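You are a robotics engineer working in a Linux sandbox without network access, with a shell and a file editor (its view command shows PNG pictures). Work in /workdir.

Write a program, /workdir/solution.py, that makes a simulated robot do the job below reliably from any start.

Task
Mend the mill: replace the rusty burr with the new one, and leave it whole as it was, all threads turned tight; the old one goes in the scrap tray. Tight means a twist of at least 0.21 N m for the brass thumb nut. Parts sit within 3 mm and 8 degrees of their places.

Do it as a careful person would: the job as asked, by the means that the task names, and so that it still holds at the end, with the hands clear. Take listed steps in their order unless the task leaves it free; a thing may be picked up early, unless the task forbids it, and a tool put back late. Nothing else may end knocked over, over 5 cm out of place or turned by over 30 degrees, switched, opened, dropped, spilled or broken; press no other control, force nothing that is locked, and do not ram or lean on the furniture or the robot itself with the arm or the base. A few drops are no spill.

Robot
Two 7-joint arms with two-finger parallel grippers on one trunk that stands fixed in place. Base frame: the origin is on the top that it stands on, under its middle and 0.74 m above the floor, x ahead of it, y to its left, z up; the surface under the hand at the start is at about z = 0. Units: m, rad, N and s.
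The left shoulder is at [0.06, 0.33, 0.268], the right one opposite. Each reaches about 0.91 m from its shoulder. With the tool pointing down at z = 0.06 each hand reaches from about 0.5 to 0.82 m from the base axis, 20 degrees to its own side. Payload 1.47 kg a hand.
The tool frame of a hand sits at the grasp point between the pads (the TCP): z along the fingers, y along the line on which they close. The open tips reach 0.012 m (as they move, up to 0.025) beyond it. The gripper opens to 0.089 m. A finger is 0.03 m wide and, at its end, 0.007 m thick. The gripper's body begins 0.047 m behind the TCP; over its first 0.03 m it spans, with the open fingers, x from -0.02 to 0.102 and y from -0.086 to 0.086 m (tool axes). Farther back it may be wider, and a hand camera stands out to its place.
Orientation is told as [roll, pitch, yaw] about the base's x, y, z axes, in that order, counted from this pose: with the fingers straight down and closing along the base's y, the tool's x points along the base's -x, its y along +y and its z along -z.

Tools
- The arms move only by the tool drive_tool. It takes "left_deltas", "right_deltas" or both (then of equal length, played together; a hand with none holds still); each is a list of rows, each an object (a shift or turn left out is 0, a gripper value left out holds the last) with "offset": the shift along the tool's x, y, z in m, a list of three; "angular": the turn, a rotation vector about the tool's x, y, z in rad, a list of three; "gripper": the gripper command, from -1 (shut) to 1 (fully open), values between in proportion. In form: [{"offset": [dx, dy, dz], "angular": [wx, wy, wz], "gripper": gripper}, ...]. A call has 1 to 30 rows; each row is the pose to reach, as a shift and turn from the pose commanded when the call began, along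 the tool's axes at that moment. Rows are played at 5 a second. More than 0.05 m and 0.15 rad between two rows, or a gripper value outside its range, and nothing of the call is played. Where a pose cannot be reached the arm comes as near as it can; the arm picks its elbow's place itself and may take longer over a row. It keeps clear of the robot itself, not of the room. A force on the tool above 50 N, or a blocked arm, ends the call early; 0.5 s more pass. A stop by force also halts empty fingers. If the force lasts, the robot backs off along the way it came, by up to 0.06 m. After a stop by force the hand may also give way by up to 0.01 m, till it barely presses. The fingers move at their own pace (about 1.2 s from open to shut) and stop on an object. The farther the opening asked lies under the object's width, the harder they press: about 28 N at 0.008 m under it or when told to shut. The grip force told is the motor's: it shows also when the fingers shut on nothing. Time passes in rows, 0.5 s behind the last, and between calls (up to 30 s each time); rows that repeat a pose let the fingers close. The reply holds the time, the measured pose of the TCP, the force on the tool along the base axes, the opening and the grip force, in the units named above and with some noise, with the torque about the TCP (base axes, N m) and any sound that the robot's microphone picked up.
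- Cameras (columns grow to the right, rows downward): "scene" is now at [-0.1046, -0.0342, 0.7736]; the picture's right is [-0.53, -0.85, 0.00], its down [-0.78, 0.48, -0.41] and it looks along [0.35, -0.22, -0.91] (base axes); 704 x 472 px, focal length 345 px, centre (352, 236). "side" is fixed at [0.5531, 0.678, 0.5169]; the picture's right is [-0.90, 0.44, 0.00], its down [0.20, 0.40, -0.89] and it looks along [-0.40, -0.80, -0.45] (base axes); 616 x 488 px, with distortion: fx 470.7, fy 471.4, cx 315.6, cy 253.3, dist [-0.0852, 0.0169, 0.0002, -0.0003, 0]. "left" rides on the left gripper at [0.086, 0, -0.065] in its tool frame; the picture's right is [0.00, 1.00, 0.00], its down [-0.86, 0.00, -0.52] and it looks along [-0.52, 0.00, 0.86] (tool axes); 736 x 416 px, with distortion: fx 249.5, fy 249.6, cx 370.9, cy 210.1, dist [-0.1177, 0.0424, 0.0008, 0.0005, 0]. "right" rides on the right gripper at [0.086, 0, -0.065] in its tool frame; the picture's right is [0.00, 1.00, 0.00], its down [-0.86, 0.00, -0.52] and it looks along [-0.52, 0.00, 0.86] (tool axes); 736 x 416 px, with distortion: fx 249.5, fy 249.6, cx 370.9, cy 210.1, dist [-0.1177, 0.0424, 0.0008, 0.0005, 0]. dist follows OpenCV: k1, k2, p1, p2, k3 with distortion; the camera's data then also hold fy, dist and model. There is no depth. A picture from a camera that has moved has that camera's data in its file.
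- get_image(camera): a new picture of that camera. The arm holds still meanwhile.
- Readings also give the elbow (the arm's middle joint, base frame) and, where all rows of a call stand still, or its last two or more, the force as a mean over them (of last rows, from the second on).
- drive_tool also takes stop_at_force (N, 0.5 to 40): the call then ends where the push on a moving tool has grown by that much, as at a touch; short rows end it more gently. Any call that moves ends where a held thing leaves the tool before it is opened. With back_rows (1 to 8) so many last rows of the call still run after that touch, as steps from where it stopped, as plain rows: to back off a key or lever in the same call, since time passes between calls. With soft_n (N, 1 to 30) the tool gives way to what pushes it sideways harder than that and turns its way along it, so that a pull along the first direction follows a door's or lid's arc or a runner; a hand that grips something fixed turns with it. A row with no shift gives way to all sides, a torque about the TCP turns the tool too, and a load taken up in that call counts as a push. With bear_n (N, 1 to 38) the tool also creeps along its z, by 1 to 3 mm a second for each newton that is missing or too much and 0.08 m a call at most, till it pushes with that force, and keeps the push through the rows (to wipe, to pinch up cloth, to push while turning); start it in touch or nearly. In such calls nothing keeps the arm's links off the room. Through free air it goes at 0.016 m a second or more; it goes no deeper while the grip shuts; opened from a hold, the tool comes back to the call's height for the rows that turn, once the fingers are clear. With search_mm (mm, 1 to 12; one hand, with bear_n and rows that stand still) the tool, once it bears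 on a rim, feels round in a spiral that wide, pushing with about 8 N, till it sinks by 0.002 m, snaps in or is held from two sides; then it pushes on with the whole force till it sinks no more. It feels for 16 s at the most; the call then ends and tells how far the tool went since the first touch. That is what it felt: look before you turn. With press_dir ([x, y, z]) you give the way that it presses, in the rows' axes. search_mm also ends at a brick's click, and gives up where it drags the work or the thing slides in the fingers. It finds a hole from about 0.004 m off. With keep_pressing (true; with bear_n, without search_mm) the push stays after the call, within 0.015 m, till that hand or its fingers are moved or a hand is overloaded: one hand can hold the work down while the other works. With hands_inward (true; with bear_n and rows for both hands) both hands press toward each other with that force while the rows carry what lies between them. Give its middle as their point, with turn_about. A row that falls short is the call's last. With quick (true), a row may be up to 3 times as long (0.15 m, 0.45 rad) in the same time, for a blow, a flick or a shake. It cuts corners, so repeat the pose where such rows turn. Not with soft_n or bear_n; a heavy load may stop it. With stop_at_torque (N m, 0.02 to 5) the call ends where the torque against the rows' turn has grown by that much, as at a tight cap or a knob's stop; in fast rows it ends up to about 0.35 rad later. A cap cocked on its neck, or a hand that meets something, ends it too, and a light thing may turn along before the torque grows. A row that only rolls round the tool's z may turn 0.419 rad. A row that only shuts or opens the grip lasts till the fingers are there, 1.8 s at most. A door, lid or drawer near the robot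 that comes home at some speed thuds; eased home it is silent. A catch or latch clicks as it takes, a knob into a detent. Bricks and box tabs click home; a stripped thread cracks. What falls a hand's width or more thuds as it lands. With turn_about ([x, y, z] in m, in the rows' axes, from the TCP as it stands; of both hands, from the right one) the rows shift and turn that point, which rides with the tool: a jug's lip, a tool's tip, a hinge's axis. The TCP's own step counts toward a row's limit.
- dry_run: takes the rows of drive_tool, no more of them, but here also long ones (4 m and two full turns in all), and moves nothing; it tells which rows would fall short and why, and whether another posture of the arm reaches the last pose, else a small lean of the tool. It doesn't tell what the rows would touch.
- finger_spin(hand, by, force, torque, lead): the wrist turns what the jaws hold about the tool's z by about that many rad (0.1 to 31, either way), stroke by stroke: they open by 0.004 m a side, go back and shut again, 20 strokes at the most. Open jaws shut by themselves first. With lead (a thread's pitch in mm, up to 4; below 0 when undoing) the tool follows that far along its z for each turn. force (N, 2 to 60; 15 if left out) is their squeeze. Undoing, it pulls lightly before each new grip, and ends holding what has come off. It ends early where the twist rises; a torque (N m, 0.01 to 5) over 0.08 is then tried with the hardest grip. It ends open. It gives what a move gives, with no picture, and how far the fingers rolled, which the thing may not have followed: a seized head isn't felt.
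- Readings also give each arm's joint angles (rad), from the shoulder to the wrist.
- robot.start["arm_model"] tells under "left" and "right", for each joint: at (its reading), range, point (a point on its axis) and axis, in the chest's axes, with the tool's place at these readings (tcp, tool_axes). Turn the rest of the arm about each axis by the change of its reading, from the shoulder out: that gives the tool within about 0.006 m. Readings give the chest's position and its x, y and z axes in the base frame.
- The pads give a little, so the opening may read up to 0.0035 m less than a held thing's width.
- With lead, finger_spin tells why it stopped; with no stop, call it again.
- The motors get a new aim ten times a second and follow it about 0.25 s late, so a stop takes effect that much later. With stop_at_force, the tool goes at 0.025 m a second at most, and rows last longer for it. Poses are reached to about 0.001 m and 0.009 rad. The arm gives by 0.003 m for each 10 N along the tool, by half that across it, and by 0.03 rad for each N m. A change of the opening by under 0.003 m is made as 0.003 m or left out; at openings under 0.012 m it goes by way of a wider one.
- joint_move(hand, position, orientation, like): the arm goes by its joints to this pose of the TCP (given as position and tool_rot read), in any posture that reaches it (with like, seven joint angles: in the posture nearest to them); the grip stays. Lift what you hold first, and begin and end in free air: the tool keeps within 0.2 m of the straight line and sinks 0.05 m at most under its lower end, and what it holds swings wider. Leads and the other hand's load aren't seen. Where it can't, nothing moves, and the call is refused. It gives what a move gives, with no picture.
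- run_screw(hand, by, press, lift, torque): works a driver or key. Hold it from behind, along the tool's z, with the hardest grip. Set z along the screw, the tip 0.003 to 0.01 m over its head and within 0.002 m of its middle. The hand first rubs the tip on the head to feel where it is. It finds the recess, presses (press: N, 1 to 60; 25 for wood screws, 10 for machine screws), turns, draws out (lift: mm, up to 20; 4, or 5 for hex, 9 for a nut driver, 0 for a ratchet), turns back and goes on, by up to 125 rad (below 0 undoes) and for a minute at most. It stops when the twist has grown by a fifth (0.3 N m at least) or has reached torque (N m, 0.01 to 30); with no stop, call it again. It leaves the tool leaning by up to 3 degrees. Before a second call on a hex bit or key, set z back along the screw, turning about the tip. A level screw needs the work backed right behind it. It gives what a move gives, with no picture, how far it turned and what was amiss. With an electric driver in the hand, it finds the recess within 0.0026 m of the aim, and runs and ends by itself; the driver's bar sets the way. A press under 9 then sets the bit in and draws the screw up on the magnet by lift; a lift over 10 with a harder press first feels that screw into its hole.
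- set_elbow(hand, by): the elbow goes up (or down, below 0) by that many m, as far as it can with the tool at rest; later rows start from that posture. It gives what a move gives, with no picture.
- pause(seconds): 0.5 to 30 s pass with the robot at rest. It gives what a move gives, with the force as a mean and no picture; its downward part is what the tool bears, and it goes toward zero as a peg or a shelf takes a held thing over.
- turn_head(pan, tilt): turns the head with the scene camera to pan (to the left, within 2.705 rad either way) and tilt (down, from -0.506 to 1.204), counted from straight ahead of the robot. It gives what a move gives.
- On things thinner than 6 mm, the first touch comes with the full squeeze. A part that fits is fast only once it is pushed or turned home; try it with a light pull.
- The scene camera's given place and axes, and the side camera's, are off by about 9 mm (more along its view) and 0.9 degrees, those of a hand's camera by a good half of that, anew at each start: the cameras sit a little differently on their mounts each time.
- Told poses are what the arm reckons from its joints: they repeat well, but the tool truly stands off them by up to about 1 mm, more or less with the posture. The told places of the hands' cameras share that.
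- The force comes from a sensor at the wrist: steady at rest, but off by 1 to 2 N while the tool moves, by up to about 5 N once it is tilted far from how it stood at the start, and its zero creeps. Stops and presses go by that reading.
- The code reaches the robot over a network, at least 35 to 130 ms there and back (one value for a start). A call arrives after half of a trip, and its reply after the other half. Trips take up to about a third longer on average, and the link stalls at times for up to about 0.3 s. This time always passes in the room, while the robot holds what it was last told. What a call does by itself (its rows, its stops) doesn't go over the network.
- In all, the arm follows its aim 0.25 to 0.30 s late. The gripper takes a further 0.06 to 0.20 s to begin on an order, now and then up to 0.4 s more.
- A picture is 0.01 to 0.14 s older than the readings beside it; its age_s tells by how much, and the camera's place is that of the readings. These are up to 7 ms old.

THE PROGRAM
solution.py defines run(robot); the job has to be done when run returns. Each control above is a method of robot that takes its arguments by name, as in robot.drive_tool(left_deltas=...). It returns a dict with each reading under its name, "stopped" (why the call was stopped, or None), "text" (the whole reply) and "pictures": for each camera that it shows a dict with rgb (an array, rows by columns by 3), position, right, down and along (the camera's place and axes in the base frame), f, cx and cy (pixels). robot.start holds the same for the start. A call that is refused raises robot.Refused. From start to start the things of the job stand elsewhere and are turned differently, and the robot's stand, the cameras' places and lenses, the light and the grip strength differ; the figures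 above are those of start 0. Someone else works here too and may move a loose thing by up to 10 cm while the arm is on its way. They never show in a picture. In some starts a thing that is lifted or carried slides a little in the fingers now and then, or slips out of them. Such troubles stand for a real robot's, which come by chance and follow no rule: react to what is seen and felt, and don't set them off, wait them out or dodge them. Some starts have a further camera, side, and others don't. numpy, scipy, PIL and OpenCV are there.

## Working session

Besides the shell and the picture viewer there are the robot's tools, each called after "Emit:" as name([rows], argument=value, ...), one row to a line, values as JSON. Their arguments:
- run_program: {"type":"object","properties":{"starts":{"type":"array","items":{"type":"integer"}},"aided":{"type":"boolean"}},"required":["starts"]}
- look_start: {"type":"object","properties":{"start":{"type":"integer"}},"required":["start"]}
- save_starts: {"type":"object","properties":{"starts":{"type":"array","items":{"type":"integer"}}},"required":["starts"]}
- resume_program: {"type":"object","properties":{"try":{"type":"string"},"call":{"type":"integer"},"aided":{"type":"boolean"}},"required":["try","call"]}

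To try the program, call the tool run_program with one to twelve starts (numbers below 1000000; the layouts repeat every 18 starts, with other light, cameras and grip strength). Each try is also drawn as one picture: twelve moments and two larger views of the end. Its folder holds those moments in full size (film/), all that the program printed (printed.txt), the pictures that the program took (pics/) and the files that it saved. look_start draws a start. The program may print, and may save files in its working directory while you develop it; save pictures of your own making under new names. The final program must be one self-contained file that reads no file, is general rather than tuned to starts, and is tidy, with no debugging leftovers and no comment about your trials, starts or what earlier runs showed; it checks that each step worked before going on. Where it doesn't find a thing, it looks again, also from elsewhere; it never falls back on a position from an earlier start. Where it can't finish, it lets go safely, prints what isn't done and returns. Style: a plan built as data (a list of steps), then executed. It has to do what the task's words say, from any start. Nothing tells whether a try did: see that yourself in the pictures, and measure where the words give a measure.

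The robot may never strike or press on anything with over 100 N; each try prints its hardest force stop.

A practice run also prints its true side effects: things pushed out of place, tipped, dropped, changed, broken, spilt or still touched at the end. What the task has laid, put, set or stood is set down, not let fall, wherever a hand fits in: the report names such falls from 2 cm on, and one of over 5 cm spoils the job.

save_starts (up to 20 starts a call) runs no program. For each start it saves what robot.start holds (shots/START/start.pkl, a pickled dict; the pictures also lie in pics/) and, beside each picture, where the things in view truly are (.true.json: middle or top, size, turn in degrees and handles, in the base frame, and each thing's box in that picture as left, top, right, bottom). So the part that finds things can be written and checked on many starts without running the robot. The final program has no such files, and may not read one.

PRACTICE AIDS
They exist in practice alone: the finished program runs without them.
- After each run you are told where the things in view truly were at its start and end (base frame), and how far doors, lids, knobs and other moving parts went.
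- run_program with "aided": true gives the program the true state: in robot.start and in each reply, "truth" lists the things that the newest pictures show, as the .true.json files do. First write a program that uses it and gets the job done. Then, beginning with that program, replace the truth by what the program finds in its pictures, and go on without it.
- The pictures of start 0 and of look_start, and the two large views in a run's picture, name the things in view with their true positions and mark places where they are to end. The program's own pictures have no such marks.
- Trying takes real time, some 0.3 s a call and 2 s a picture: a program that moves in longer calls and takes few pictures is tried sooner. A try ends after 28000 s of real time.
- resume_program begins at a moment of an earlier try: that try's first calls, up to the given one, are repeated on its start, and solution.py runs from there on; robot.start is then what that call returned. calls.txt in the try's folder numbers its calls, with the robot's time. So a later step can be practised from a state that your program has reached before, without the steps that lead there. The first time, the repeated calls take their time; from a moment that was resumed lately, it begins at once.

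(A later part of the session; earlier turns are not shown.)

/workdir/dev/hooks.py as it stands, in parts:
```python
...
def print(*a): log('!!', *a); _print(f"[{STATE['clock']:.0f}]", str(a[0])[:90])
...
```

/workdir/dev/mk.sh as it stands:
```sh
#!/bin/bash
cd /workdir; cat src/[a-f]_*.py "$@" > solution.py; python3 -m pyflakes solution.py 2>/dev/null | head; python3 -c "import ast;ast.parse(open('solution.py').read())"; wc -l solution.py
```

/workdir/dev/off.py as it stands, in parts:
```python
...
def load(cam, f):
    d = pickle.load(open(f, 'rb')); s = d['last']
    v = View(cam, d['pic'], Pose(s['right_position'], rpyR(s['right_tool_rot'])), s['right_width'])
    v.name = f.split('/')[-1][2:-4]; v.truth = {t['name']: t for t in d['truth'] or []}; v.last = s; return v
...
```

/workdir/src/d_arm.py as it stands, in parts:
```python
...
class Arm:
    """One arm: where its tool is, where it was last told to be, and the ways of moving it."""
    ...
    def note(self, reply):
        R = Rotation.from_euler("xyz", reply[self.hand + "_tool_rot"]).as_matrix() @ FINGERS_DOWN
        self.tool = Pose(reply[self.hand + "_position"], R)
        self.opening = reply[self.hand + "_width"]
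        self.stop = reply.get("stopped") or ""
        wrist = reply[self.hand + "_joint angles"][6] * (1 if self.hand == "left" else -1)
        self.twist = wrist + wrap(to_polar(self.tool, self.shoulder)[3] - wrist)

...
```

```bash
cd /workdir; cat > dev/e13.py <<'EOF'


def run(robot):
    arm = Arm(robot, "right")
    def tr():
        t = {t['name']: t for t in robot.get_image(camera='right')['truth']}
        return " ".join(f"{n[:5]}:{[round(c*1000) for c in t[n]['centre']]} y{t[n]['yaw']}" for n in ('coffee mill', 'brass thumb nut') if n in t)
    def say(k, r):
        arm.note(r)
        print(k, np.round(arm.tool.p[2] * 1000, 1), r['right_force'], r['right_torque'][2], (r['stopped'] or '')[:30])
    print(tr(), robot.start['right_force'])
    for k in range(7):
        say(k, robot.drive_tool(right_deltas=[{"offset": [0, 0, -0.0007]}]))
    print('   ', tr())
    say('back', robot.drive_tool(right_deltas=[{"offset": [0, 0, 0.0049]}]))
    for k in range(3):
        say('turn', robot.drive_tool(right_deltas=[{"angular": [0, 0, -0.1]}]))
    print('   ', tr())
EOF
dev/mk.sh dev/e13.py
```

```text
1589 solution.py
```

Emit:
resume_program(try="019_start222", call=85, aided=true)

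```text
start 222: the program ran to its end; ended at 178 s after 14 calls; force stops 0; side effects: cm nut is still touched; picture: runs/021_start222/film.png
truly, at the start (base frame, m): coffee mill middle [0.32, -0.196, 0.083], turned -103.0 degrees; new burr middle [0.4, -0.402, 0.029], turned -144.0 degrees; mill crank middle [0.311, -0.234, 0.161], turned -103.0 degrees; brass thumb nut middle [0.32, -0.196, 0.162], turned -103.0 degrees; rusty burr middle [0.32, -0.196, 0.123], turned -103.0 degrees; scrap top [0.263, -0.446, 0.004], turned 125.0 degrees; leaflet middle [0.598, 0.012, 0.133], turned -85.0 degrees; scrap tray middle [0.263, -0.446, 0.013], turned 125.0 degrees
truly, at the end (base frame, m): coffee mill middle [0.32, -0.196, 0.083], turned -102.0 degrees; new burr middle [0.4, -0.402, 0.029], turned -144.0 degrees; mill crank middle [0.311, -0.236, 0.158], turned -102.0 degrees; brass thumb nut middle [0.319, -0.196, 0.171], turned -135.0 degrees; rusty burr middle [0.32, -0.196, 0.123], turned -102.0 degrees; scrap top [0.263, -0.446, 0.004], turned 125.0 degrees; scrap tray middle [0.263, -0.446, 0.013], turned 125.0 degrees; leaflet middle [0.598, 0.012, 0.133], turned -85.0 degrees
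coffe:[320, -196, 83] y-102.0 brass:[319, -196, 171] y-152.0 [2.8, -1.7, -0.1]
0 188.9 [3.6, -1.6, -1.0] 0.01 
1 190.3 [2.8, -1.5, -1.7] 0.02 
2 190.3 [2.7, -1.5, -1.7] 0.01 
3 191.9 [-0.1, -0.2, -0.8] 0.0 
4 192.9 [0.0, -0.2, -0.8] 0.0 
5 192.8 [0.0, -0.3, -0.9] 0.0 
6 193.7 [0.2, -0.1, -1.0] 0.0 
    coffe:[320, -196, 83] y-102.0 brass:[319, -196, 176] y-152.0
back 189.2 [1.1, -0.7, -0.7] 0.01 
turn 189.2 [3.3, -2.5, -0.7] 0.0 
turn 189.1 [2.7, -2.0, -0.6] -0.01 
turn 189.0 [2.8, -2.4, -0.7] 0.01 
    coffe:[320, -196, 83] y-102.0 brass:[319, -196, 171] y-135.0
```

Emit:
resume_program(try="019_start222", call=71, aided=true)

```text
start 222: the program ran to its end; ended at 153 s after 14 calls; force stops 0; side effects: cm nut is still touched; picture: runs/022_start222/film.png
truly, at the start (base frame, m): coffee mill middle [0.32, -0.196, 0.083], turned -103.0 degrees; new burr middle [0.4, -0.402, 0.029], turned -144.0 degrees; mill crank middle [0.311, -0.234, 0.161], turned -103.0 degrees; brass thumb nut middle [0.32, -0.196, 0.162], turned -103.0 degrees; rusty burr middle [0.32, -0.196, 0.123], turned -103.0 degrees; scrap top [0.263, -0.446, 0.004], turned 125.0 degrees; leaflet middle [0.598, 0.012, 0.133], turned -85.0 degrees; scrap tray middle [0.263, -0.446, 0.013], turned 125.0 degrees
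truly, at the end (base frame, m): coffee mill middle [0.32, -0.196, 0.083], turned -102.0 degrees; new burr middle [0.4, -0.402, 0.029], turned -144.0 degrees; mill crank middle [0.311, -0.235, 0.158], turned -102.0 degrees; brass thumb nut middle [0.32, -0.196, 0.169], turned -30.0 degrees; rusty burr middle [0.319, -0.196, 0.123], turned -102.0 degrees; scrap top [0.263, -0.446, 0.004], turned 125.0 degrees; scrap tray middle [0.263, -0.446, 0.013], turned 125.0 degrees; leaflet middle [0.598, 0.012, 0.133], turned -85.0 degrees
coffe:[320, -196, 83] y-103.0 brass:[320, -196, 169] y-48.0 [2.5, -1.5, 0.2]
0 186.9 [3.7, -1.1, -1.7] -0.03 
1 187.0 [4.8, -0.5, -4.0] -0.03 
2 187.0 [4.6, -0.6, -3.9] -0.03 
3 187.1 [4.8, 0.1, -5.6] -0.04 
4 187.1 [4.5, 2.1, -7.8] 0.0 
5 187.1 [4.4, 2.2, -7.7] 0.01 
6 187.3 [4.0, 2.0, -8.9] -0.01 
    coffe:[319, -196, 83] y-102.0 brass:[319, -196, 169] y-47.0
back 187.0 [2.5, 1.0, -1.1] 0.03 
turn 187.1 [0.5, 0.0, 0.2] -0.03 
turn 187.1 [0.2, -0.3, 0.1] -0.01 
turn 187.1 [0.0, 0.0, 0.1] -0.01 
    coffe:[320, -196, 83] y-102.0 brass:[320, -196, 169] y-30.0
```

```bash
cd /workdir; cat > dev/e13.py <<'EOF'


def run(robot):
    arm = Arm(robot, "right")
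    def tr():
        t = {t['name']: t for t in robot.get_image(camera='right')['truth']}
        return " ".join(f"{n[:5]}:{[round(c*1000) for c in t[n]['centre']]} y{t[n]['yaw']}" for n in ('coffee mill', 'brass thumb nut') if n in t)
    def say(k, r):
        arm.note(r)
        print(k, r['clock'], np.round(arm.tool.p * 1000, 1), r['right_force'], r['right_torque'][2], (r['stopped'] or '')[:60], r['text'][:150] if k == 0 else '')
    print(tr(), robot.start['right_force'], robot.start['right_position'], robot.start['clock'])
    for k in range(2):
        say(k, robot.drive_tool(right_deltas=[{}] * 5, bear_n=5, press_dir=[0, 0, -1]))
        say('p', robot.pause(seconds=0.5))
    print('   ', tr())
EOF
dev/mk.sh dev/e13.py
```

```text
1586 solution.py
```

Emit:
resume_program(try="019_start222", call=85, aided=true)

```text
start 222: the program ran to its end; ended at 174 s after 6 calls; force stops 0; side effects: cm nut is still touched; picture: runs/023_start222/film.png
truly, at the start (base frame, m): coffee mill middle [0.32, -0.196, 0.083], turned -103.0 degrees; new burr middle [0.4, -0.402, 0.029], turned -144.0 degrees; mill crank middle [0.311, -0.234, 0.161], turned -103.0 degrees; brass thumb nut middle [0.32, -0.196, 0.162], turned -103.0 degrees; rusty burr middle [0.32, -0.196, 0.123], turned -103.0 degrees; scrap top [0.263, -0.446, 0.004], turned 125.0 degrees; leaflet middle [0.598, 0.012, 0.133], turned -85.0 degrees; scrap tray middle [0.263, -0.446, 0.013], turned 125.0 degrees
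truly, at the end (base frame, m): coffee mill middle [0.32, -0.196, 0.083], turned -102.0 degrees; new burr middle [0.4, -0.402, 0.029], turned -144.0 degrees; mill crank middle [0.311, -0.236, 0.158], turned -102.0 degrees; brass thumb nut middle [0.319, -0.196, 0.183], turned -152.0 degrees; rusty burr middle [0.32, -0.196, 0.123], turned -102.0 degrees; scrap top [0.263, -0.446, 0.004], turned 125.0 degrees; scrap tray middle [0.263, -0.446, 0.013], turned 125.0 degrees; leaflet middle [0.598, 0.012, 0.133], turned -85.0 degrees
coffe:[320, -196, 83] y-102.0 brass:[319, -196, 171] y-152.0 [2.8, -1.7, -0.1] [0.3196, -0.1962, 0.1887] 168.4
0 170.2 [ 319.1 -196.2  195.4] [0.0, 0.0, -0.9] 0.0  clock: 170.2
left_position: [0.3036, 0.504, 0.4398]
left_tool_rot: [0.003, 0.0, 1.557]
left_force: [0.2, -0.2, -0.1]
left_mean force: [0.15, -0.07, -0
p 171.3 [ 319.1 -196.2  195.3] [0.0, 0.0, -1.0] 0.0  
1 173.0 [ 319.1 -196.2  201.1] [0.0, -0.3, -0.9] 0.0  
p 174.1 [ 319.  -196.3  200.9] [0.0, -0.2, -1.0] 0.0  
    coffe:[320, -196, 83] y-102.0 brass:[319, -196, 183] y-152.0
```

Emit:
resume_program(try="019_start222", call=71, aided=true)

```text
start 222: the program ran to its end; ended at 149 s after 6 calls; force stops 0; side effects: cm nut is still touched; picture: runs/024_start222/film.png
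truly, at the start (base frame, m): coffee mill middle [0.32, -0.196, 0.083], turned -103.0 degrees; new burr middle [0.4, -0.402, 0.029], turned -144.0 degrees; mill crank middle [0.311, -0.234, 0.161], turned -103.0 degrees; brass thumb nut middle [0.32, -0.196, 0.162], turned -103.0 degrees; rusty burr middle [0.32, -0.196, 0.123], turned -103.0 degrees; scrap top [0.263, -0.446, 0.004], turned 125.0 degrees; leaflet middle [0.598, 0.012, 0.133], turned -85.0 degrees; scrap tray middle [0.263, -0.446, 0.013], turned 125.0 degrees
truly, at the end (base frame, m): coffee mill middle [0.32, -0.196, 0.083], turned -103.0 degrees; new burr middle [0.4, -0.402, 0.029], turned -144.0 degrees; mill crank middle [0.311, -0.236, 0.158], turned -102.0 degrees; brass thumb nut middle [0.32, -0.196, 0.169], turned -48.0 degrees; rusty burr middle [0.32, -0.196, 0.123], turned -102.0 degrees; scrap top [0.263, -0.446, 0.004], turned 125.0 degrees; scrap tray middle [0.263, -0.446, 0.013], turned 125.0 degrees; leaflet middle [0.598, 0.012, 0.133], turned -85.0 degrees
coffe:[320, -196, 83] y-103.0 brass:[320, -196, 169] y-48.0 [2.5, -1.5, 0.2] [0.3199, -0.1964, 0.1869] 143.4
0 145.2 [ 319.6 -196.3  187.1] [4.8, 0.2, -5.6] -0.03  clock: 145.2
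left_position: [0.3036, 0.504, 0.4398]
left_tool_rot: [0.003, 0.0, 1.557]
left_force: [0.1, -0.1, 0.0]
left_mean force: [0.16, -0.08, 0.0
p 146.3 [ 319.6 -196.3  187.1] [4.7, 0.2, -5.5] -0.03  
1 148.0 [ 319.9 -196.4  186.9] [3.5, 0.8, -4.2] -0.01  
p 149.1 [ 319.9 -196.4  186.9] [3.5, 0.9, -4.2] -0.01  
    coffe:[320, -196, 83] y-103.0 brass:[320, -196, 169] y-48.0
```

Emit:
resume_program(try="019_start222", call=92, aided=true)

```text
start 222: the program ran to its end; ended at 187 s after 6 calls; force stops 0; side effects: cm nut is still touched; picture: runs/025_start222/film.png
truly, at the start (base frame, m): coffee mill middle [0.32, -0.196, 0.083], turned -103.0 degrees; new burr middle [0.4, -0.402, 0.029], turned -144.0 degrees; mill crank middle [0.311, -0.234, 0.161], turned -103.0 degrees; brass thumb nut middle [0.32, -0.196, 0.162], turned -103.0 degrees; rusty burr middle [0.32, -0.196, 0.123], turned -103.0 degrees; scrap top [0.263, -0.446, 0.004], turned 125.0 degrees; leaflet middle [0.598, 0.012, 0.133], turned -85.0 degrees; scrap tray middle [0.263, -0.446, 0.013], turned 125.0 degrees
truly, at the end (base frame, m): coffee mill middle [0.319, -0.196, 0.083], turned -100.0 degrees; new burr middle [0.4, -0.402, 0.029], turned -144.0 degrees; mill crank middle [0.312, -0.236, 0.158], turned -100.0 degrees; brass thumb nut middle [0.319, -0.196, 0.186], turned -149.0 degrees; rusty burr middle [0.319, -0.196, 0.123], turned -100.0 degrees; scrap top [0.263, -0.446, 0.004], turned 125.0 degrees; scrap tray middle [0.263, -0.446, 0.013], turned 125.0 degrees; leaflet middle [0.598, 0.012, 0.133], turned -85.0 degrees
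coffe:[319, -196, 83] y-100.0 brass:[319, -196, 170] y-149.0 [-1.0, -0.4, 0.3] [0.3194, -0.1965, 0.1907] 180.9
0 182.7 [ 319.6 -196.5  196.5] [0.1, -0.3, -0.8] 0.0  clock: 182.7
left_position: [0.3035, 0.504, 0.4398]
left_tool_rot: [0.003, 0.0, 1.557]
left_force: [0.1, 0.1, 0.0]
left_mean force: [0.13, -0.02, -0.0
p 183.8 [ 319.6 -196.5  196.3] [0.0, -0.2, -0.9] 0.0  
1 185.4 [ 319.7 -196.2  206.8] [0.2, -0.1, -0.9] 0.01  
p 186.5 [ 319.6 -196.3  206.6] [0.1, -0.2, -1.1] 0.02  
    coffe:[319, -196, 83] y-100.0 brass:[319, -196, 186] y-149.0
```

```bash
cd /workdir; cat dev/inject.py; grep -n '"221"' -A0 dev/cases.json | cut -c1-100; python3 -c "
import json;c=json.load(open('dev/cases.json'));print({k:c[k] for k in ('208','215','219','221','222') if k in c})"; grep -nE '!!|==|inject' runs/019_start221/log.txt | cut -c1-160
```

```text
# ================= injected accidents (development only) =================
import os, json
START = int(os.getcwd().split('start')[-1]); CASES = json.load(open('/workdir/dev/cases.json')); CASE = CASES.get(str(START))
BYN = dict(nut=NUT, crank=CRANK, old=OLD_BURR, new=NEW_BURR); COUNT = {}
def lean_to(job, thing, spot, angle, axis_local, height):
    """tool poses holding the thing turned by angle about a level axis, lowest corner at height over spot"""
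    scene, arm = job.scene, job.arm; out = []
    for tw in np.arange(-7, 8) * 0.37:
        part = plumb(*spot, tw) @ scene.in_hand
        part = standing(*part.p, part.yaw)
        part = part.turned(angle * (part.R @ axis_local))
        part = part.shifted((spot - part.to_world(thing.shape.middle)) * (1, 1, 0))
        part = part.raised(spot[2] + height - part.to_world(thing.shape.corners)[:, 2].min())
        tool = part @ scene.in_hand.inverse()
        tool = tool.raised(max(0, 0.006 - scene.hand(tool, 0.06)[:, 2].min()))
        out.append((strain(tool) + scene.crowding(tool, 0.06, scene.bodies()) + 0.4 * max(0, tool.R[:, 2] @ level(bearing(spot - SHOULDER))), tool))
    return [t for _, t in cheapest(out)]
def drop(job):
    arm = job.arm; arm.set_jaws(0.07); job.robot.pause(seconds=1.0); arm.touch(arm.aim.raised(0.05), 15, 0.01)
def regrasp(job, thing, lean, across_x=False):
    """takes a standing thing with the tool leaning"""
    scene, arm = job.scene, job.arm; pose = scene.where[thing]; grip = thing.grips[1 if across_x else 0]; opts = []
    for line in scene.closings(grip, pose):
        for sg in (1, -1):
            z = turn(sg * lean * line) @ -UP
            tool = Pose(pose.to_world(grip.middle), np.column_stack([np.cross(line, z), line, z])).advanced(grip.bite - tip_reach(grip.width))
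            more, tool = scene.eased(tool, grip, scene.bodies())
            if thing is CRANK and not across_x and z @ pose.R[:, 0] < 0: continue
            opts.append((more + strain(tool) + scene.crowding(tool, 0.05, scene.bodies(thing)), tool))
    tools = [t for _, t in cheapest(opts)]; tool = tools[job.first_in_reach(tools)]
    arm.set_jaws(grip.width + JAW_PLAY); job.go(approach(tool)[0]); arm.touch(approach(tool)[1], 6, 0.005); arm.touch(tool, 6, 0.005); arm.set_jaws(0); job.take(thing); arm.touch(arm.aim.raised(0.03), 12, 0.005)
def accident(job, thing, kind, args):
    scene, arm = job.scene, job.arm; log('** accident', thing.name, kind, args); home = arm.aim
    if kind == 'turned':     # angle, with a leaning regrasp first
        angle, pre = args[:2]; side = len(args) > 2
        if pre or side:
            job.set_down(scene.free_spots(arm.tool.p)); regrasp(job, thing, pre, side)
        axis = scene.in_hand.R.T @ np.array([0, 1.0, 0]); axis = unit(axis * (1, 1, 0))
        opts = []
        for sg in (1, -1):
            ts = lean_to(job, thing, scene.free_spots(arm.tool.p)[0], sg * angle, axis, 0.004); opts += [(t.R[2, 2] + 0.02 * k, t) for k, t in enumerate(ts)]
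        tools = [t for _, t in cheapest(opts)]; tool = tools[job.first_in_reach(tools)]
        job.go(tool.raised(0.03)); arm.touch(tool, 5, 0.005); drop(job); job.straighten(); job.go(plumb(*tool.p[:2], 0.15, 0))
    elif kind == 'at':       # frame, x, y, height of the foot, lean
        frame, x, y, z, lean = args
        spot = (scene.where[dict(mill=MILL, tray=TRAY)[frame]].to_world((x, y, 0)) if frame != 'base' else np.array([x, y, 0]))
        tools = lean_to(job, thing, spot, lean, np.array([0, 1.0, 0]), z); tool = tools[job.first_in_reach(tools)]
        job.go(tool.raised(0.02)); arm.touch(tool, 5, 0.005); drop(job)
        if frame == 'base': job.straighten(); job.go(plumb(*home.p[:2], max(0.25, home.p[2]), 0))
    elif kind == 'here':     # height, lean
        z, lean = args; spot = scene.free_spots(arm.tool.p)[0]
        tools = lean_to(job, thing, spot, lean, np.array([0, 1.0, 0]), z); tool = tools[job.first_in_reach(tools)]
        job.go(tool); drop(job)
    raise Setback('(injected) the part slipped in the fingers')
_pick = Job.pick
def pick(self, thing, goal=None):
    _pick(self, thing, goal)
    COUNT[thing] = COUNT.get(thing, 0) + 1
    for case in CASE or []:
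        if BYN[case[0]] is thing and case[1] == COUNT[thing]: accident(self, thing, case[2], case[3:])
Job.pick = pick
11: "221": [["nut", 2, "at", "mill", 0.0, 0.055, 0.17, 0.0]],
{'208': [['crank', 1, 'at', 'mill', 0.02, 0.01, 0.19, 0.0]], '215': [['crank', 2, 'at', 'mill', -0.07, -0.02, 0.16, 0.0]], '219': [['nut', 1, 'at', 'mill', 0.006, 0.008, 0.19, 0.0]], '221': [['nut', 2, 'at', 'mill', 0.0, 0.055, 0.17, 0.0]], '222': [['old', 1, 'at', 'tray', 0.02, 0.0, 0.12, 0.0], ['new', 1, 'at', 'tray', -0.04, 0.02, 0.07, 0.0]]}
2:[0] == park_left_arm
4:[5] == survey
24:[35] == lay_aside thumb nut
104:[177] == lay_aside crank
125:[201] == scrap rusty burr
138:[215] !! setback: the part slipped in the fingers
145:[221] !! setback: the part slipped in the fingers
225:[344] == seat_burr new burr
250:[373] == seat_crank
261:[387] !! setback: the part slipped in the fingers
298:[445] == start_nut
315:[470] !! setback: (injected) the part slipped in the fingers
336:[504] !! setback: the part slipped in the fingers
401:[606] == tighten
458:[730] == inspect
466:[732] == withdraw
468:[734] !! The mill is mended.
```

```bash
cd /workdir; sed -n '125,224p;250,400p' runs/019_start221/log.txt | cut -c1-175 | grep -vE 'pic [0-9]+|views_from'
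```

```text
[201] == scrap rusty burr
[203]   #112 set_jaws/1 p(465.1,-372.9,145.1) tw1.35 ln(-0.10,0.03) F(-0.1,0.3,-0.4) Tz0.0 w40.7 q3=-0.2 
[205]   #113 go/9 p(311.3,-210.4,269.5) tw-0.04 ln(-0.00,-0.00) F(-0.2,0.3,-0.3) Tz0.01 w40.7 q3=0.2 
[205]     track mill (313,-210,0) y-142 t0 err(0.4,0.4,0.0,0.1,0.0) credit 0.75 0.1s
[205]     track rusty burr (313,-210,95) y-140 t0 err(0.2,0.4,0.4,2.3,0.0) credit 0.38 0.1s
[209]   #115 touch/16 p(313.7,-209.6,189.9) tw-0.03 ln(-0.00,0.00) F(-0.2,0.3,-0.1) Tz0.01 w40.7 q3=0.2 
[209]     track mill (313,-210,0) y-142 t0 err(0.3,0.1,0.0,-0.0,0.0) credit 0.75 0.2s
[209]     track rusty burr (313,-210,95) y-138 t0 err(0.4,0.3,0.4,3.6,0.0) credit 0.35 0.1s
[212]   #117 touch/9 p(313.6,-209.9,150.1) tw-0.03 ln(-0.00,0.00) F(0.0,-0.1,-0.3) Tz0.02 w40.7 q3=0.2 
[214]   #118 set_jaws/1 p(313.6,-210.0,149.9) tw-0.03 ln(-0.00,0.00) F(0.0,-0.1,-0.2) Tz0.0 w23.2 q3=0.2 
[215]   #119 touch/17 p(313.6,-210.0,175.0) tw-0.03 ln(-0.00,-0.00) F(-0.6,0.1,-1.6) Tz0.01 w15.3 q3=0.2 S 6: the held thing left the tool; the commanded pose is now
[215] !! setback: the part slipped in the fingers
[216]   #120 set_jaws/1 p(313.6,-210.1,175.3) tw-0.03 ln(-0.00,0.00) F(-0.5,0.3,-1.7) Tz0.01 w15.3 q3=0.2 
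[218]   #121 touch/10 p(313.9,-210.1,224.9) tw-0.03 ln(-0.00,0.00) F(0.2,0.2,-1.8) Tz0.0 w15.3 q3=0.2 
[218]     track rusty burr (324,-207,161) y-156 t2 err(9.1,3.3,11.4,29.8,2.2) credit 0.22 0.1s
[218]     track rusty burr (315,-210,153) y-163 t0 err(1.1,-0.4,3.9,22.8,0.0) credit 0.23 0.1s
[221]   #124 go/24 p(364.8,-296.8,212.9) tw-0.03 ln(-0.00,-0.00) F(-0.5,0.4,0.0) Tz0.01 w0.0 q3=0.1 S 6: the held thing left the tool; the commanded pose is now
[221] !! setback: the part slipped in the fingers
[222]   #125 set_jaws/1 p(364.8,-296.9,212.8) tw-0.03 ln(-0.00,-0.00) F(-0.2,0.6,0.0) Tz0.01 w0.0 q3=0.1 
[223]   #126 set_jaws/1 p(364.8,-296.8,212.8) tw-0.03 ln(-0.00,-0.00) F(-0.3,0.6,0.0) Tz0.01 w50.4 q3=0.1 
[233]     recognise rusty burr (291,-345,21) y40 t103 err(0.2,-0.1,0.8,23.3,1.7) credit 0.71 3.0s
[245]     recognise rusty burr (290,-345,19) y40 t101 err(-0.5,-0.2,-0.4,23.5,0.5) credit 0.67 3.7s
[253]   #146 set_jaws/1 p(310.0,-330.4,176.9) tw-0.80 ln(0.00,-0.00) F(-0.3,0.4,0.0) Tz0.01 w41.2 q3=0.3 
[259]   #147 go/24 p(263.1,-343.2,154.4) tw2.09 ln(0.26,-0.05) F(-0.6,0.9,0.1) Tz-0.02 w41.2 q3=-0.6 
[260]   #148 go/4 p(256.8,-344.7,150.7) tw2.45 ln(0.29,-0.05) F(-0.2,0.1,0.0) Tz0.0 w41.2 q3=-0.7 
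[260]     track rusty burr (290,-346,21) y40 t101 err(-0.5,-0.6,1.2,22.8,0.5) credit 0.76 0.1s
[264]   #150 touch/16 p(261.6,-322.4,74.4) tw2.33 ln(0.28,-0.08) F(-0.2,0.1,0.0) Tz0.0 w41.2 q3=-0.9 
[264]     track rusty burr (290,-345,21) y40 t101 err(-0.7,0.0,1.2,22.7,0.5) credit 0.53 0.2s
[268]   #152 touch/9 p(262.4,-321.8,37.5) tw2.33 ln(0.29,-0.09) F(0.2,0.5,0.4) Tz0.01 w41.2 q3=-1.5 S 9: the force on the tool changed by as much as was asked; 
[269]   #153 set_jaws/1 p(262.5,-322.0,38.3) tw2.33 ln(0.29,-0.09) F(-1.3,0.6,2.5) Tz-0.04 w23.2 q3=-1.5 
[271]   #154 touch/7 p(262.1,-321.0,67.6) tw2.32 ln(0.29,-0.09) F(-0.5,0.2,-2.3) Tz-0.02 w22.8 q3=-1.3 
[271]     track rusty burr (292,-344,48) y42 t101 err(0.0,-0.2,-0.4,17.7,0.0) credit 0.43 0.1s
[271]     track rusty burr (288,-343,55) y40 t102 err(-3.7,0.5,6.0,16.1,0.6) credit 0.37 0.1s
[278]   #157 go/29 p(240.6,-620.8,99.7) tw0.55 ln(0.06,-0.14) F(-0.3,0.2,-1.9) Tz0.01 w22.8 q3=-1.2 
[281]   #158 go/9 p(149.1,-705.4,60.2) tw0.00 ln(-0.00,-0.16) F(-0.1,0.4,-1.6) Tz0.01 w22.8 q3=-1.6 
[283]   #159 touch/14 p(149.0,-705.8,40.5) tw0.00 ln(-0.00,-0.16) F(0.2,-0.1,-2.1) Tz0.01 w22.4 q3=-1.9 S 9: the force on the tool changed by as much as was asked; 
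[284]   #160 set_jaws/1 p(149.2,-705.1,40.5) tw0.00 ln(-0.00,-0.16) F(0.1,0.1,-0.1) Tz0.01 w40.0 q3=-1.9 
[286]   #161 release/6 p(146.0,-692.9,159.2) tw0.00 ln(-0.00,-0.16) F(-0.2,0.1,-0.2) Tz0.01 w40.0 q3=-1.0 
[286]     track rusty burr (141,-670,21) y-171 t101 err(0.3,0.3,1.2,19.6,0.4) credit 0.67 0.1s
[288]   #164 set_jaws/1 p(145.9,-693.2,159.2) tw0.00 ln(-0.00,-0.16) F(-0.3,0.2,-0.1) Tz0.0 w40.0 q3=-1.0 
[290]   #165 go/7 p(163.5,-763.2,137.1) tw0.00 ln(-0.00,0.60) F(-0.4,0.8,0.1) Tz-0.01 w40.0 q3=-2.2 
[290]     track rusty burr (141,-670,21) y-172 t101 err(0.6,0.0,1.2,19.1,0.4) credit 0.64 0.1s
[294]   #167 touch/16 p(153.0,-719.9,71.0) tw-0.01 ln(0.00,0.60) F(-0.2,0.3,0.2) Tz0.01 w40.0 q3=-2.2 
[294]     track rusty burr (141,-670,21) y-172 t101 err(0.6,-0.2,1.2,19.0,0.4) credit 0.50 0.1s
[296]   #169 touch/9 p(152.9,-719.9,30.5) tw-0.01 ln(0.01,0.60) F(-0.1,0.6,0.2) Tz0.01 w40.0 q3=-2.2 
[298]   #170 set_jaws/1 p(152.8,-720.1,30.6) tw-0.01 ln(0.01,0.60) F(-0.4,0.6,0.1) Tz0.01 w22.0 q3=-2.2 
[300]   #171 touch/6 p(153.0,-719.7,61.4) tw-0.01 ln(0.01,0.60) F(0.0,0.5,-1.9) Tz0.02 w22.0 q3=-2.2 
[300]     track rusty burr (143,-673,50) y-171 t98 err(0.8,-4.2,1.4,19.5,-2.5) credit 0.40 0.1s
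[305]   #174 go/23 p(167.9,-713.9,70.6) tw-1.53 ln(-1.12,-0.03) F(0.1,0.4,-1.5) Tz0.06 w22.0 q3=-2.5 
[308]   #175 touch/14 p(168.5,-714.8,50.7) tw-1.53 ln(-1.12,-0.03) F(-0.3,0.7,0.7) Tz0.08 w22.0 q3=-2.6 S 9: the force on the tool changed by as much as was asked; 
[309]   #176 set_jaws/1 p(168.0,-713.6,50.9) tw-1.53 ln(-1.12,-0.03) F(0.0,0.5,0.5) Tz0.06 w39.6 q3=-2.6 
[311]   #177 release/6 p(236.8,-691.7,126.4) tw-1.71 ln(-1.11,0.17) F(0.1,0.6,0.5) Tz0.07 w39.6 q3=-2.5 
[311]     track rusty burr (149,-719,0) y121 t0 err(0.1,-0.3,-0.5,4.2,0.0) credit 0.60 0.1s
[316]   #179 go/23 p(236.5,-690.1,380.1) tw-0.00 ln(-0.00,-0.00) F(-0.6,0.0,-0.3) Tz0.01 w39.6 q3=-2.7 
[320]   #180 straighten/0 p(236.8,-691.8,379.7) tw-0.00 ln(0.00,0.00) F(-0.3,0.4,0.0) Tz0.01 w39.6 q3=-0.0 
[321]   #182 set_jaws/1 p(236.8,-691.9,379.6) tw-0.00 ln(0.00,0.00) F(-0.4,0.5,0.0) Tz0.01 w39.6 q3=-0.0 
[323]   #183 go/7 p(148.8,-719.5,175.8) tw0.06 ln(-0.00,0.00) F(-0.1,0.0,0.2) Tz0.01 w39.6 q3=-0.2 
[323]     track rusty burr (150,-719,-0) y116 t0 err(0.6,0.3,-0.5,-1.2,0.0) credit 0.57 0.2s
[327]   #185 touch/17 p(149.3,-719.1,96.5) tw0.06 ln(-0.00,0.00) F(0.3,0.1,-0.1) Tz0.01 w39.6 q3=-0.2 
[327]     track rusty burr (150,-719,0) y114 t0 err(0.5,-0.1,-0.5,-2.8,0.0) credit 0.55 0.1s
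[330]   #187 touch/9 p(149.5,-718.9,56.2) tw0.06 ln(-0.00,0.00) F(-0.4,0.2,0.0) Tz0.01 w39.6 q3=-0.2 
[331]   #188 set_jaws/1 p(149.5,-719.0,56.3) tw0.06 ln(-0.00,0.00) F(0.2,0.0,-0.1) Tz0.02 w22.0 q3=-0.2 
[333]   #189 touch/7 p(149.1,-719.0,86.3) tw0.06 ln(-0.00,0.00) F(-0.1,-0.1,-1.9) Tz0.0 w22.0 q3=-0.2 
[336]   #190 go/10 p(290.3,-540.0,180.0) tw-0.00 ln(0.00,0.00) F(0.1,0.2,-1.7) Tz0.0 w22.0 q3=0.1 
[336]     track scrap tray (291,-539,0) y89 t0 err(0.5,1.3,-0.5,-0.6,0.0) credit 0.70 0.1s
[336]     track rusty burr (290,-539,123) y145 t1 err(-0.3,0.4,-0.2,-0.3,0.8) credit 0.54 0.1s
[336]     track rusty burr (290,-540,123) y145 t0 err(-0.3,0.5,-0.6,-0.2,0.1) credit 0.53 0.1s
[338]   #194 go/6 p(291.0,-539.2,85.8) tw-0.00 ln(0.00,0.00) F(-0.1,0.2,-1.7) Tz0.01 w22.0 q3=0.1 
[341]   #195 touch/14 p(291.1,-539.1,60.3) tw-0.00 ln(0.00,0.00) F(-0.2,0.1,-1.7) Tz0.0 w22.0 q3=0.1 S 11: the force on the tool changed by as much as was asked;
[342]   #196 set_jaws/1 p(291.2,-539.2,60.4) tw-0.00 ln(0.00,0.00) F(0.1,0.2,0.2) Tz0.01 w40.0 q3=0.1 
[344]   #197 release/6 p(291.0,-538.9,180.5) tw-0.00 ln(0.00,0.00) F(0.0,-0.1,0.1) Tz0.01 w40.0 q3=0.1 
[344]     track rusty burr (291,-539,4) y144 t0 err(0.2,0.6,-0.5,-1.1,0.0) credit 0.48 0.1s
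[373] == seat_crank
[375]   #218 set_jaws/1 p(312.9,-209.2,200.5) tw0.46 ln(-0.00,0.01) F(0.0,0.3,0.0) Tz0.0 w50.8 q3=0.4 
[378]   #219 go/10 p(460.8,-383.9,145.5) tw1.38 ln(0.01,0.00) F(0.1,0.0,-0.1) Tz0.0 w50.8 q3=0.0 
[378]     track crank (461,-383,0) y-108 t0 err(-0.7,1.1,0.1,-0.4,0.0) credit 0.81 0.1s
[382]   #221 touch/17 p(460.7,-382.5,65.9) tw1.38 ln(0.01,0.00) F(-0.1,-0.2,0.2) Tz0.01 w50.8 q3=0.0 
[382]     track crank (462,-383,0) y-108 t0 err(-0.4,0.9,0.1,-0.5,0.0) credit 0.69 0.2s
[384]   #223 touch/9 p(461.1,-382.8,26.3) tw1.38 ln(0.00,-0.00) F(0.3,0.4,0.3) Tz0.0 w50.8 q3=0.0 
[386]   #224 set_jaws/1 p(460.9,-382.7,26.0) tw1.38 ln(0.00,-0.00) F(0.3,0.1,0.2) Tz0.0 w33.2 q3=0.0 
[387]   #225 touch/6 p(461.4,-383.0,56.2) tw1.38 ln(0.00,-0.00) F(0.5,-0.1,0.3) Tz0.0 w0.8 q3=0.0 S 6: the held thing left the tool; the commanded pose is now
[387] !! setback: the part slipped in the fingers
[388]   #226 set_jaws/1 p(461.5,-383.0,56.2) tw1.38 ln(0.01,0.00) F(0.6,-0.1,0.1) Tz0.0 w0.0 q3=0.0 
[390]   #227 set_jaws/1 p(461.5,-383.0,56.2) tw1.38 ln(0.01,0.00) F(0.4,-0.2,0.0) Tz0.0 w50.0 q3=0.0 
[398]     recognise crank (462,-383,-0) y-108 t0 err(-0.4,1.1,-0.6,-0.4,0.5) credit 0.79 7.2s
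[409]   #238 set_jaws/1 p(461.1,-382.9,219.5) tw-1.60 ln(-0.00,-0.00) F(-0.1,0.2,-0.1) Tz0.01 w50.0 q3=0.3 
[414]   #239 go/22 p(461.5,-382.5,152.3) tw1.25 ln(-0.00,0.00) F(0.1,0.2,0.0) Tz0.0 w50.0 q3=0.0 
[415]   #240 go/2 p(461.7,-382.6,146.6) tw1.38 ln(-0.00,0.00) F(-0.2,0.1,0.1) Tz0.0 w50.0 q3=0.0 
[415]     track crank (462,-383,0) y-108 t0 err(-0.2,1.3,0.1,-0.3,0.0) credit 0.77 0.2s
[419]   #242 touch/17 p(461.6,-382.3,66.0) tw1.38 ln(-0.00,0.00) F(0.3,0.2,0.1) Tz0.0 w50.0 q3=0.0 
[419]     track crank (462,-382,0) y-108 t0 err(-0.2,1.8,0.1,-0.4,0.0) credit 0.68 0.1s
[422]   #244 touch/9 p(461.7,-382.3,26.8) tw1.38 ln(-0.00,0.00) F(0.2,0.1,0.1) Tz0.01 w50.0 q3=0.0 
[423]   #245 set_jaws/1 p(461.7,-382.3,26.7) tw1.38 ln(-0.00,0.00) F(0.0,-0.4,0.2) Tz0.01 w33.2 q3=0.0 
[425]   #246 touch/6 p(461.7,-381.7,56.7) tw1.38 ln(0.00,0.00) F(0.1,0.5,-1.2) Tz0.0 w33.2 q3=0.0 
[428]   #247 go/13 p(312.9,-209.4,203.9) tw0.34 ln(-0.00,-0.00) F(0.1,0.3,-1.1) Tz0.0 w33.2 q3=0.4 
[428]     track crank (312,-210,176) y-135 t0 err(0.3,0.1,-0.7,-0.2,0.3) credit 0.53 0.2s
[428]     track crank (312,-210,176) y-135 t0 err(0.3,0.0,-0.9,-0.2,0.3) credit 0.53 0.1s
[428]     track mill (313,-210,0) y-142 t0 err(0.2,0.2,0.0,-0.1,0.0) credit 0.71 0.1s
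[430]   #249 line/1 p(313.1,-209.3,204.3) tw0.34 ln(-0.00,-0.00) F(0.1,0.4,-1.0) Tz0.0 w33.2 q3=0.4 
[430]   #250 line/1 p(314.6,-208.7,205.0) tw0.34 ln(-0.00,-0.00) F(0.2,0.2,-1.0) Tz0.0 w33.2 q3=0.4 
[433]   #251 touch/15 p(314.3,-209.0,176.9) tw0.34 ln(-0.00,-0.00) F(-0.3,-0.2,0.1) Tz0.0 w33.2 q3=0.4 S 12: the force on the tool changed by as much as was asked;
[437]   #252 lower/3 p(313.7,-209.4,166.9) tw0.34 ln(-0.00,-0.00) F(-0.2,-0.2,0.7) Tz0.0 w33.2 q3=0.4 S 3: it sank and bears again, or is held from two sides; the
[438]   #253 touch/2 p(313.7,-209.4,166.9) tw0.34 ln(-0.00,-0.00) F(-0.4,-0.1,0.3) Tz0.0 w33.2 q3=0.4 S 2: the force on the tool changed by as much as was asked; 
[441]   #254 seat_crank/14 p(313.9,-209.4,167.0) tw0.24 ln(-0.00,-0.01) F(-0.1,-0.2,0.2) Tz0.01 w33.2 q3=0.4 
[443]   #255 set_jaws/1 p(313.8,-209.4,166.9) tw0.24 ln(-0.00,-0.01) F(-0.3,0.2,0.0) Tz0.01 w50.8 q3=0.4 
[445]   #256 release/8 p(313.4,-209.7,286.7) tw0.24 ln(-0.00,-0.01) F(0.0,0.4,0.5) Tz0.0 w50.8 q3=0.3 
[445]     track mill (313,-209,0) y-142 t0 err(0.5,0.6,0.0,-0.1,0.0) credit 0.74 0.2s
[445]     track crank (313,-209,140) y-138 t5 err(-0.1,-0.0,-0.8,-0.1,-0.1) credit 0.72 0.1s
[445] == start_nut
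[447]   #259 set_jaws/1 p(313.6,-209.5,286.6) tw0.24 ln(-0.00,-0.01) F(0.2,0.5,0.3) Tz0.0 w47.6 q3=0.3 
[449]   #260 go/9 p(269.0,19.3,146.5) tw-0.01 ln(0.00,-0.00) F(0.0,0.1,0.3) Tz0.01 w47.6 q3=1.0 
[449]     track thumb nut (269,19,0) y85 t0 err(-1.0,-0.4,-0.4,0.0,0.0) credit 0.75 0.1s
[453]   #262 touch/17 p(268.9,18.9,66.9) tw-0.01 ln(0.00,-0.00) F(-0.1,0.2,0.4) Tz0.0 w47.6 q3=0.9 
[453]     track thumb nut (269,19,0) y89 t0 err(-0.9,0.0,-0.4,0.0,0.0) credit 0.81 0.1s
[456]   #264 touch/9 p(268.4,18.8,26.3) tw-0.01 ln(0.00,-0.00) F(0.0,0.1,0.2) Tz-0.01 w47.6 q3=0.8 
[457]   #265 set_jaws/1 p(268.4,18.7,26.3) tw-0.01 ln(0.00,-0.00) F(0.1,0.2,0.2) Tz0.0 w29.5 q3=0.8 
[459]   #266 touch/6 p(268.5,18.9,56.4) tw-0.01 ln(0.00,-0.00) F(0.0,-0.3,-0.8) Tz-0.03 w29.5 q3=0.9 
[459] ** accident thumb nut at ['mill', 0.0, 0.055, 0.17, 0.0]
[463]   #268 go/14 p(346.0,-253.5,216.0) tw0.00 ln(0.01,-0.00) F(0.1,0.5,-0.6) Tz0.0 w29.5 q3=0.4 
[464]   #269 touch/5 p(346.4,-252.9,195.5) tw0.00 ln(0.01,-0.00) F(0.0,0.1,-0.6) Tz-0.01 w29.5 q3=0.4 
[466]   #270 set_jaws/1 p(346.5,-252.7,196.5) tw0.00 ln(0.01,-0.00) F(0.0,0.0,0.3) Tz0.0 w70.0 q3=0.4 
[467]   #271 drop/0 p(346.5,-252.7,196.5) tw0.00 ln(0.01,-0.00) F(0.0,0.0,0.3) Tz-0.01 w70.0 q3=0.4 
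[470]   #272 touch/6 p(345.9,-253.2,246.3) tw0.00 ln(0.01,-0.00) F(0.0,0.4,0.2) Tz0.0 w70.0 q3=0.4 
[470] !! setback: (injected) the part slipped in the fingers
[472]   #273 set_jaws/1 p(345.9,-253.1,246.1) tw0.00 ln(0.01,-0.00) F(-0.2,0.4,0.1) Tz-0.01 w0.0 q3=0.4 
[473]   #274 set_jaws/1 p(345.9,-253.1,246.0) tw0.00 ln(0.01,-0.00) F(-0.1,0.5,0.2) Tz-0.01 w49.6 q3=0.4 
[484]     recognise thumb nut (377,-320,-1) y5 t3 err(-0.1,0.3,-1.1,0.0,2.8) credit 0.75 2.2s
[490]   #285 set_jaws/1 p(346.0,-253.4,219.6) tw-1.60 ln(-0.00,0.00) F(-0.1,-0.1,0.0) Tz-0.01 w46.8 q3=0.7 
[492]   #286 go/6 p(376.7,-320.5,146.5) tw-0.72 ln(0.00,0.01) F(-0.3,0.2,0.0) Tz-0.01 w46.8 q3=0.6 
[492]     track thumb nut (376,-321,0) y3 t0 err(-0.6,-0.2,-0.4,0.0,0.0) credit 0.70 0.1s
[496]   #288 touch/17 p(376.3,-320.9,66.8) tw-0.72 ln(0.00,0.01) F(-0.4,0.3,0.0) Tz0.0 w46.8 q3=0.7 
[496]     track thumb nut (376,-321,0) y5 t0 err(-0.6,0.2,-0.4,0.0,0.0) credit 0.80 0.1s
[499]   #290 touch/9 p(376.5,-321.2,26.5) tw-0.72 ln(0.00,0.01) F(0.1,0.2,0.2) Tz0.01 w46.8 q3=0.8 
[500]   #291 set_jaws/1 p(376.6,-321.3,26.6) tw-0.72 ln(0.00,0.00) F(0.0,-0.1,0.1) Tz0.01 w29.3 q3=0.8 
[502]   #292 touch/6 p(376.1,-320.6,57.1) tw-0.72 ln(0.00,0.00) F(0.2,0.3,-0.5) Tz0.0 w29.3 q3=0.7 
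[504]   #293 go/25 p(372.1,-308.0,179.0) tw-0.38 ln(-0.00,-0.00) F(0.0,0.2,0.0) Tz-0.01 w0.0 q3=0.5 S 7: the held thing left the tool; the commanded pose is now
[504] !! setback: the part slipped in the fingers
[505]   #294 set_jaws/1 p(372.1,-307.9,178.9) tw-0.38 ln(-0.00,-0.00) F(0.0,0.1,0.0) Tz-0.01 w0.0 q3=0.5 
[507]   #295 set_jaws/1 p(372.1,-307.9,178.8) tw-0.38 ln(-0.00,-0.00) F(0.1,0.2,0.0) Tz-0.01 w50.0 q3=0.5 
[516]     recognise thumb nut (463,57,12) y10 t77 err(-0.7,-1.1,-0.8,0.0,-13.0) credit 0.49 1.2s
[530]     recognise thumb nut (467,43,14) y23 t91 err(-0.8,0.5,-1.3,0.0,1.3) credit 0.67 1.5s
[533]   #315 set_jaws/1 p(464.9,47.3,312.2) tw-1.60 ln(0.00,0.00) F(0.0,0.1,-0.1) Tz-0.01 w46.8 q3=0.3 
[539]   #316 go/28 p(423.2,85.3,144.7) tw1.06 ln(-0.52,-0.02) F(0.0,0.3,0.0) Tz-0.01 w46.8 q3=0.5 
[539]     track thumb nut (467,43,15) y24 t91 err(-1.2,0.8,0.2,0.0,1.3) credit 0.77 0.1s
[543]   #318 touch/16 p(453.5,59.7,75.1) tw1.15 ln(-0.51,-0.06) F(0.0,0.2,0.4) Tz-0.02 w46.8 q3=0.5 
[543]     track thumb nut (468,43,15) y24 t91 err(-0.6,0.3,0.2,0.0,1.3) credit 0.76 0.1s
[546]   #320 touch/9 p(453.9,59.1,35.3) tw1.15 ln(-0.51,-0.07) F(-0.5,0.7,0.4) Tz0.0 w46.8 q3=0.4 
[547]   #321 set_jaws/1 p(454.6,60.1,35.1) tw1.15 ln(-0.51,-0.06) F(0.2,-0.1,0.3) Tz-0.02 w30.0 q3=0.4 
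[549]   #322 touch/7 p(453.6,60.3,65.5) tw1.15 ln(-0.51,-0.06) F(-0.1,0.1,-0.3) Tz-0.01 w30.0 q3=0.4 
[549]     track thumb nut (467,44,45) y23 t90 err(-0.4,0.5,0.0,0.0,0.1) credit 0.80 0.1s
[549]     track thumb nut (467,44,45) y23 t91 err(-0.7,0.8,0.3,0.0,1.0) credit 0.80 0.0s
[549]   #324 dry right hand would fall short: row 13, 14, 15, 16 (row 13: the arm is stretched; short by 0.017 m and 0.297 rad; another posture of the arm reaches the last pos
[549]   #325 dry right hand would fall short: row 13, 14, 15 (row 13: the arm is stretched; short by 0.005 m and 0.07 rad; another posture of the arm reaches the last pose)
[556]   #327 go/30 p(259.8,43.2,96.9) tw-1.40 ln(-0.77,-0.03) F(0.1,0.1,-0.4) Tz-0.01 w30.0 q3=0.4 
[557]   #328 go/2 p(255.7,47.2,54.2) tw-1.52 ln(-0.78,-0.03) F(-0.1,0.0,-0.3) Tz0.0 w30.0 q3=0.4 
[560]   #329 touch/14 p(256.4,47.1,30.1) tw-1.52 ln(-0.78,-0.02) F(0.0,-0.1,0.3) Tz-0.02 w30.0 q3=0.4 S 10: the force on the tool changed by as much as was asked;
[561]   #330 set_jaws/1 p(256.4,47.1,30.1) tw-1.52 ln(-0.78,-0.02) F(0.0,0.1,0.4) Tz-0.01 w48.0 q3=0.4 
[563]   #331 release/7 p(204.7,70.7,126.9) tw-1.65 ln(-0.78,0.07) F(0.4,0.2,-0.3) Tz-0.03 w48.0 q3=0.5 
[563]     track thumb nut (267,41,0) y-125 t0 err(0.5,0.0,-0.4,0.0,0.0) credit 0.80 0.1s
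[568]   #333 go/20 p(201.4,63.4,380.2) tw0.00 ln(0.00,-0.00) F(-0.2,0.1,0.3) Tz-0.01 w48.0 q3=0.2 
[569]   #334 straighten/0 p(203.2,65.1,380.1) tw0.00 ln(-0.00,-0.00) F(-0.2,-0.2,0.0) Tz0.0 w48.0 q3=0.0 
[570]   #336 set_jaws/1 p(203.0,65.1,380.2) tw0.00 ln(-0.00,-0.00) F(-0.3,0.0,0.1) Tz0.0 w48.0 q3=0.0 
[572]   #337 go/8 p(266.7,41.2,146.6) tw-0.10 ln(0.00,0.00) F(-0.2,0.0,0.2) Tz0.0 w48.4 q3=0.0 
[572]     track thumb nut (266,40,0) y-126 t0 err(0.1,-0.6,-0.4,0.0,0.0) credit 0.77 0.1s
[576]   #339 touch/17 p(265.7,40.2,67.0) tw-0.10 ln(0.00,0.00) F(-0.3,0.0,0.4) Tz-0.01 w48.0 q3=0.0 
[576]     track thumb nut (266,40,0) y-124 t0 err(0.1,-0.6,-0.4,0.0,0.0) credit 0.82 0.1s
[579]   #341 touch/9 p(266.1,40.7,27.0) tw-0.10 ln(0.00,0.00) F(-0.1,0.2,0.3) Tz-0.01 w48.0 q3=-0.0 
[580]   #342 set_jaws/1 p(266.1,40.7,26.9) tw-0.10 ln(0.00,0.00) F(0.0,0.0,0.3) Tz-0.01 w28.8 q3=-0.0 
[582]   #343 touch/6 p(265.8,40.4,56.8) tw-0.10 ln(0.00,0.00) F(-0.5,0.1,-0.5) Tz-0.02 w28.8 q3=-0.0 
[587]   #344 go/20 p(313.1,-210.1,203.7) tw2.70 ln(-0.00,-0.00) F(-0.3,-0.3,-0.4) Tz0.0 w28.8 q3=-0.5 
[587]     track thumb nut (313,-210,177) y2 t0 err(-0.1,-0.0,0.4,0.0,0.2) credit 0.88 0.1s
[587]     track thumb nut (313,-210,177) y2 t0 err(0.0,0.0,0.3,0.0,0.2) credit 0.87 0.0s
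[587]     track mill (313,-210,0) y-142 t0 err(-0.4,0.0,0.0,-0.3,0.0) credit 0.62 0.1s
[588]   #346 line/1 p(312.3,-209.6,203.5) tw2.68 ln(-0.00,0.00) F(-0.2,-0.3,-0.4) Tz0.0 w28.8 q3=-0.5 
[590]   #347 touch/6 p(313.2,-209.9,188.6) tw2.68 ln(-0.00,-0.00) F(-0.4,0.0,0.3) Tz-0.01 w28.8 q3=-0.5 S 6: the force on the tool changed by as much as was asked; 
[592]   #348 offer_nut/5 p(313.2,-209.9,188.6) tw2.68 ln(-0.00,-0.00) F(-1.4,-0.4,2.6) Tz0.01 w28.8 q3=-0.5 
[596]   #349 offer_nut/20 p(313.2,-209.9,187.8) tw-0.02 ln(0.00,-0.00) F(3.4,2.2,1.2) Tz0.03 w28.8 q3=0.1 
[601]   #350 offer_nut/20 p(313.0,-210.0,187.4) tw-2.72 ln(-0.00,-0.01) F(3.6,1.6,0.9) Tz0.01 w28.8 q3=0.6 
[602]   #351 touch/3 p(312.9,-210.0,187.4) tw-2.72 ln(-0.00,-0.01) F(2.3,1.4,-0.4) Tz0.0 w28.8 q3=0.6 S 3: the force on the tool changed by as much as was asked; 
[603]   #352 line/1 p(313.0,-210.0,187.4) tw-2.72 ln(0.00,-0.01) F(4.5,2.0,-1.6) Tz0.02 w28.8 q3=0.6 
[604]   #353 set_jaws/1 p(313.0,-209.9,187.4) tw-2.72 ln(0.00,-0.01) F(-0.1,0.1,0.1) Tz0.0 w46.3 q3=0.6 
[606]   #354 release/7 p(312.1,-210.2,307.5) tw-2.71 ln(-0.00,0.00) F(0.0,0.4,-0.3) Tz-0.01 w46.3 q3=0.5 
```

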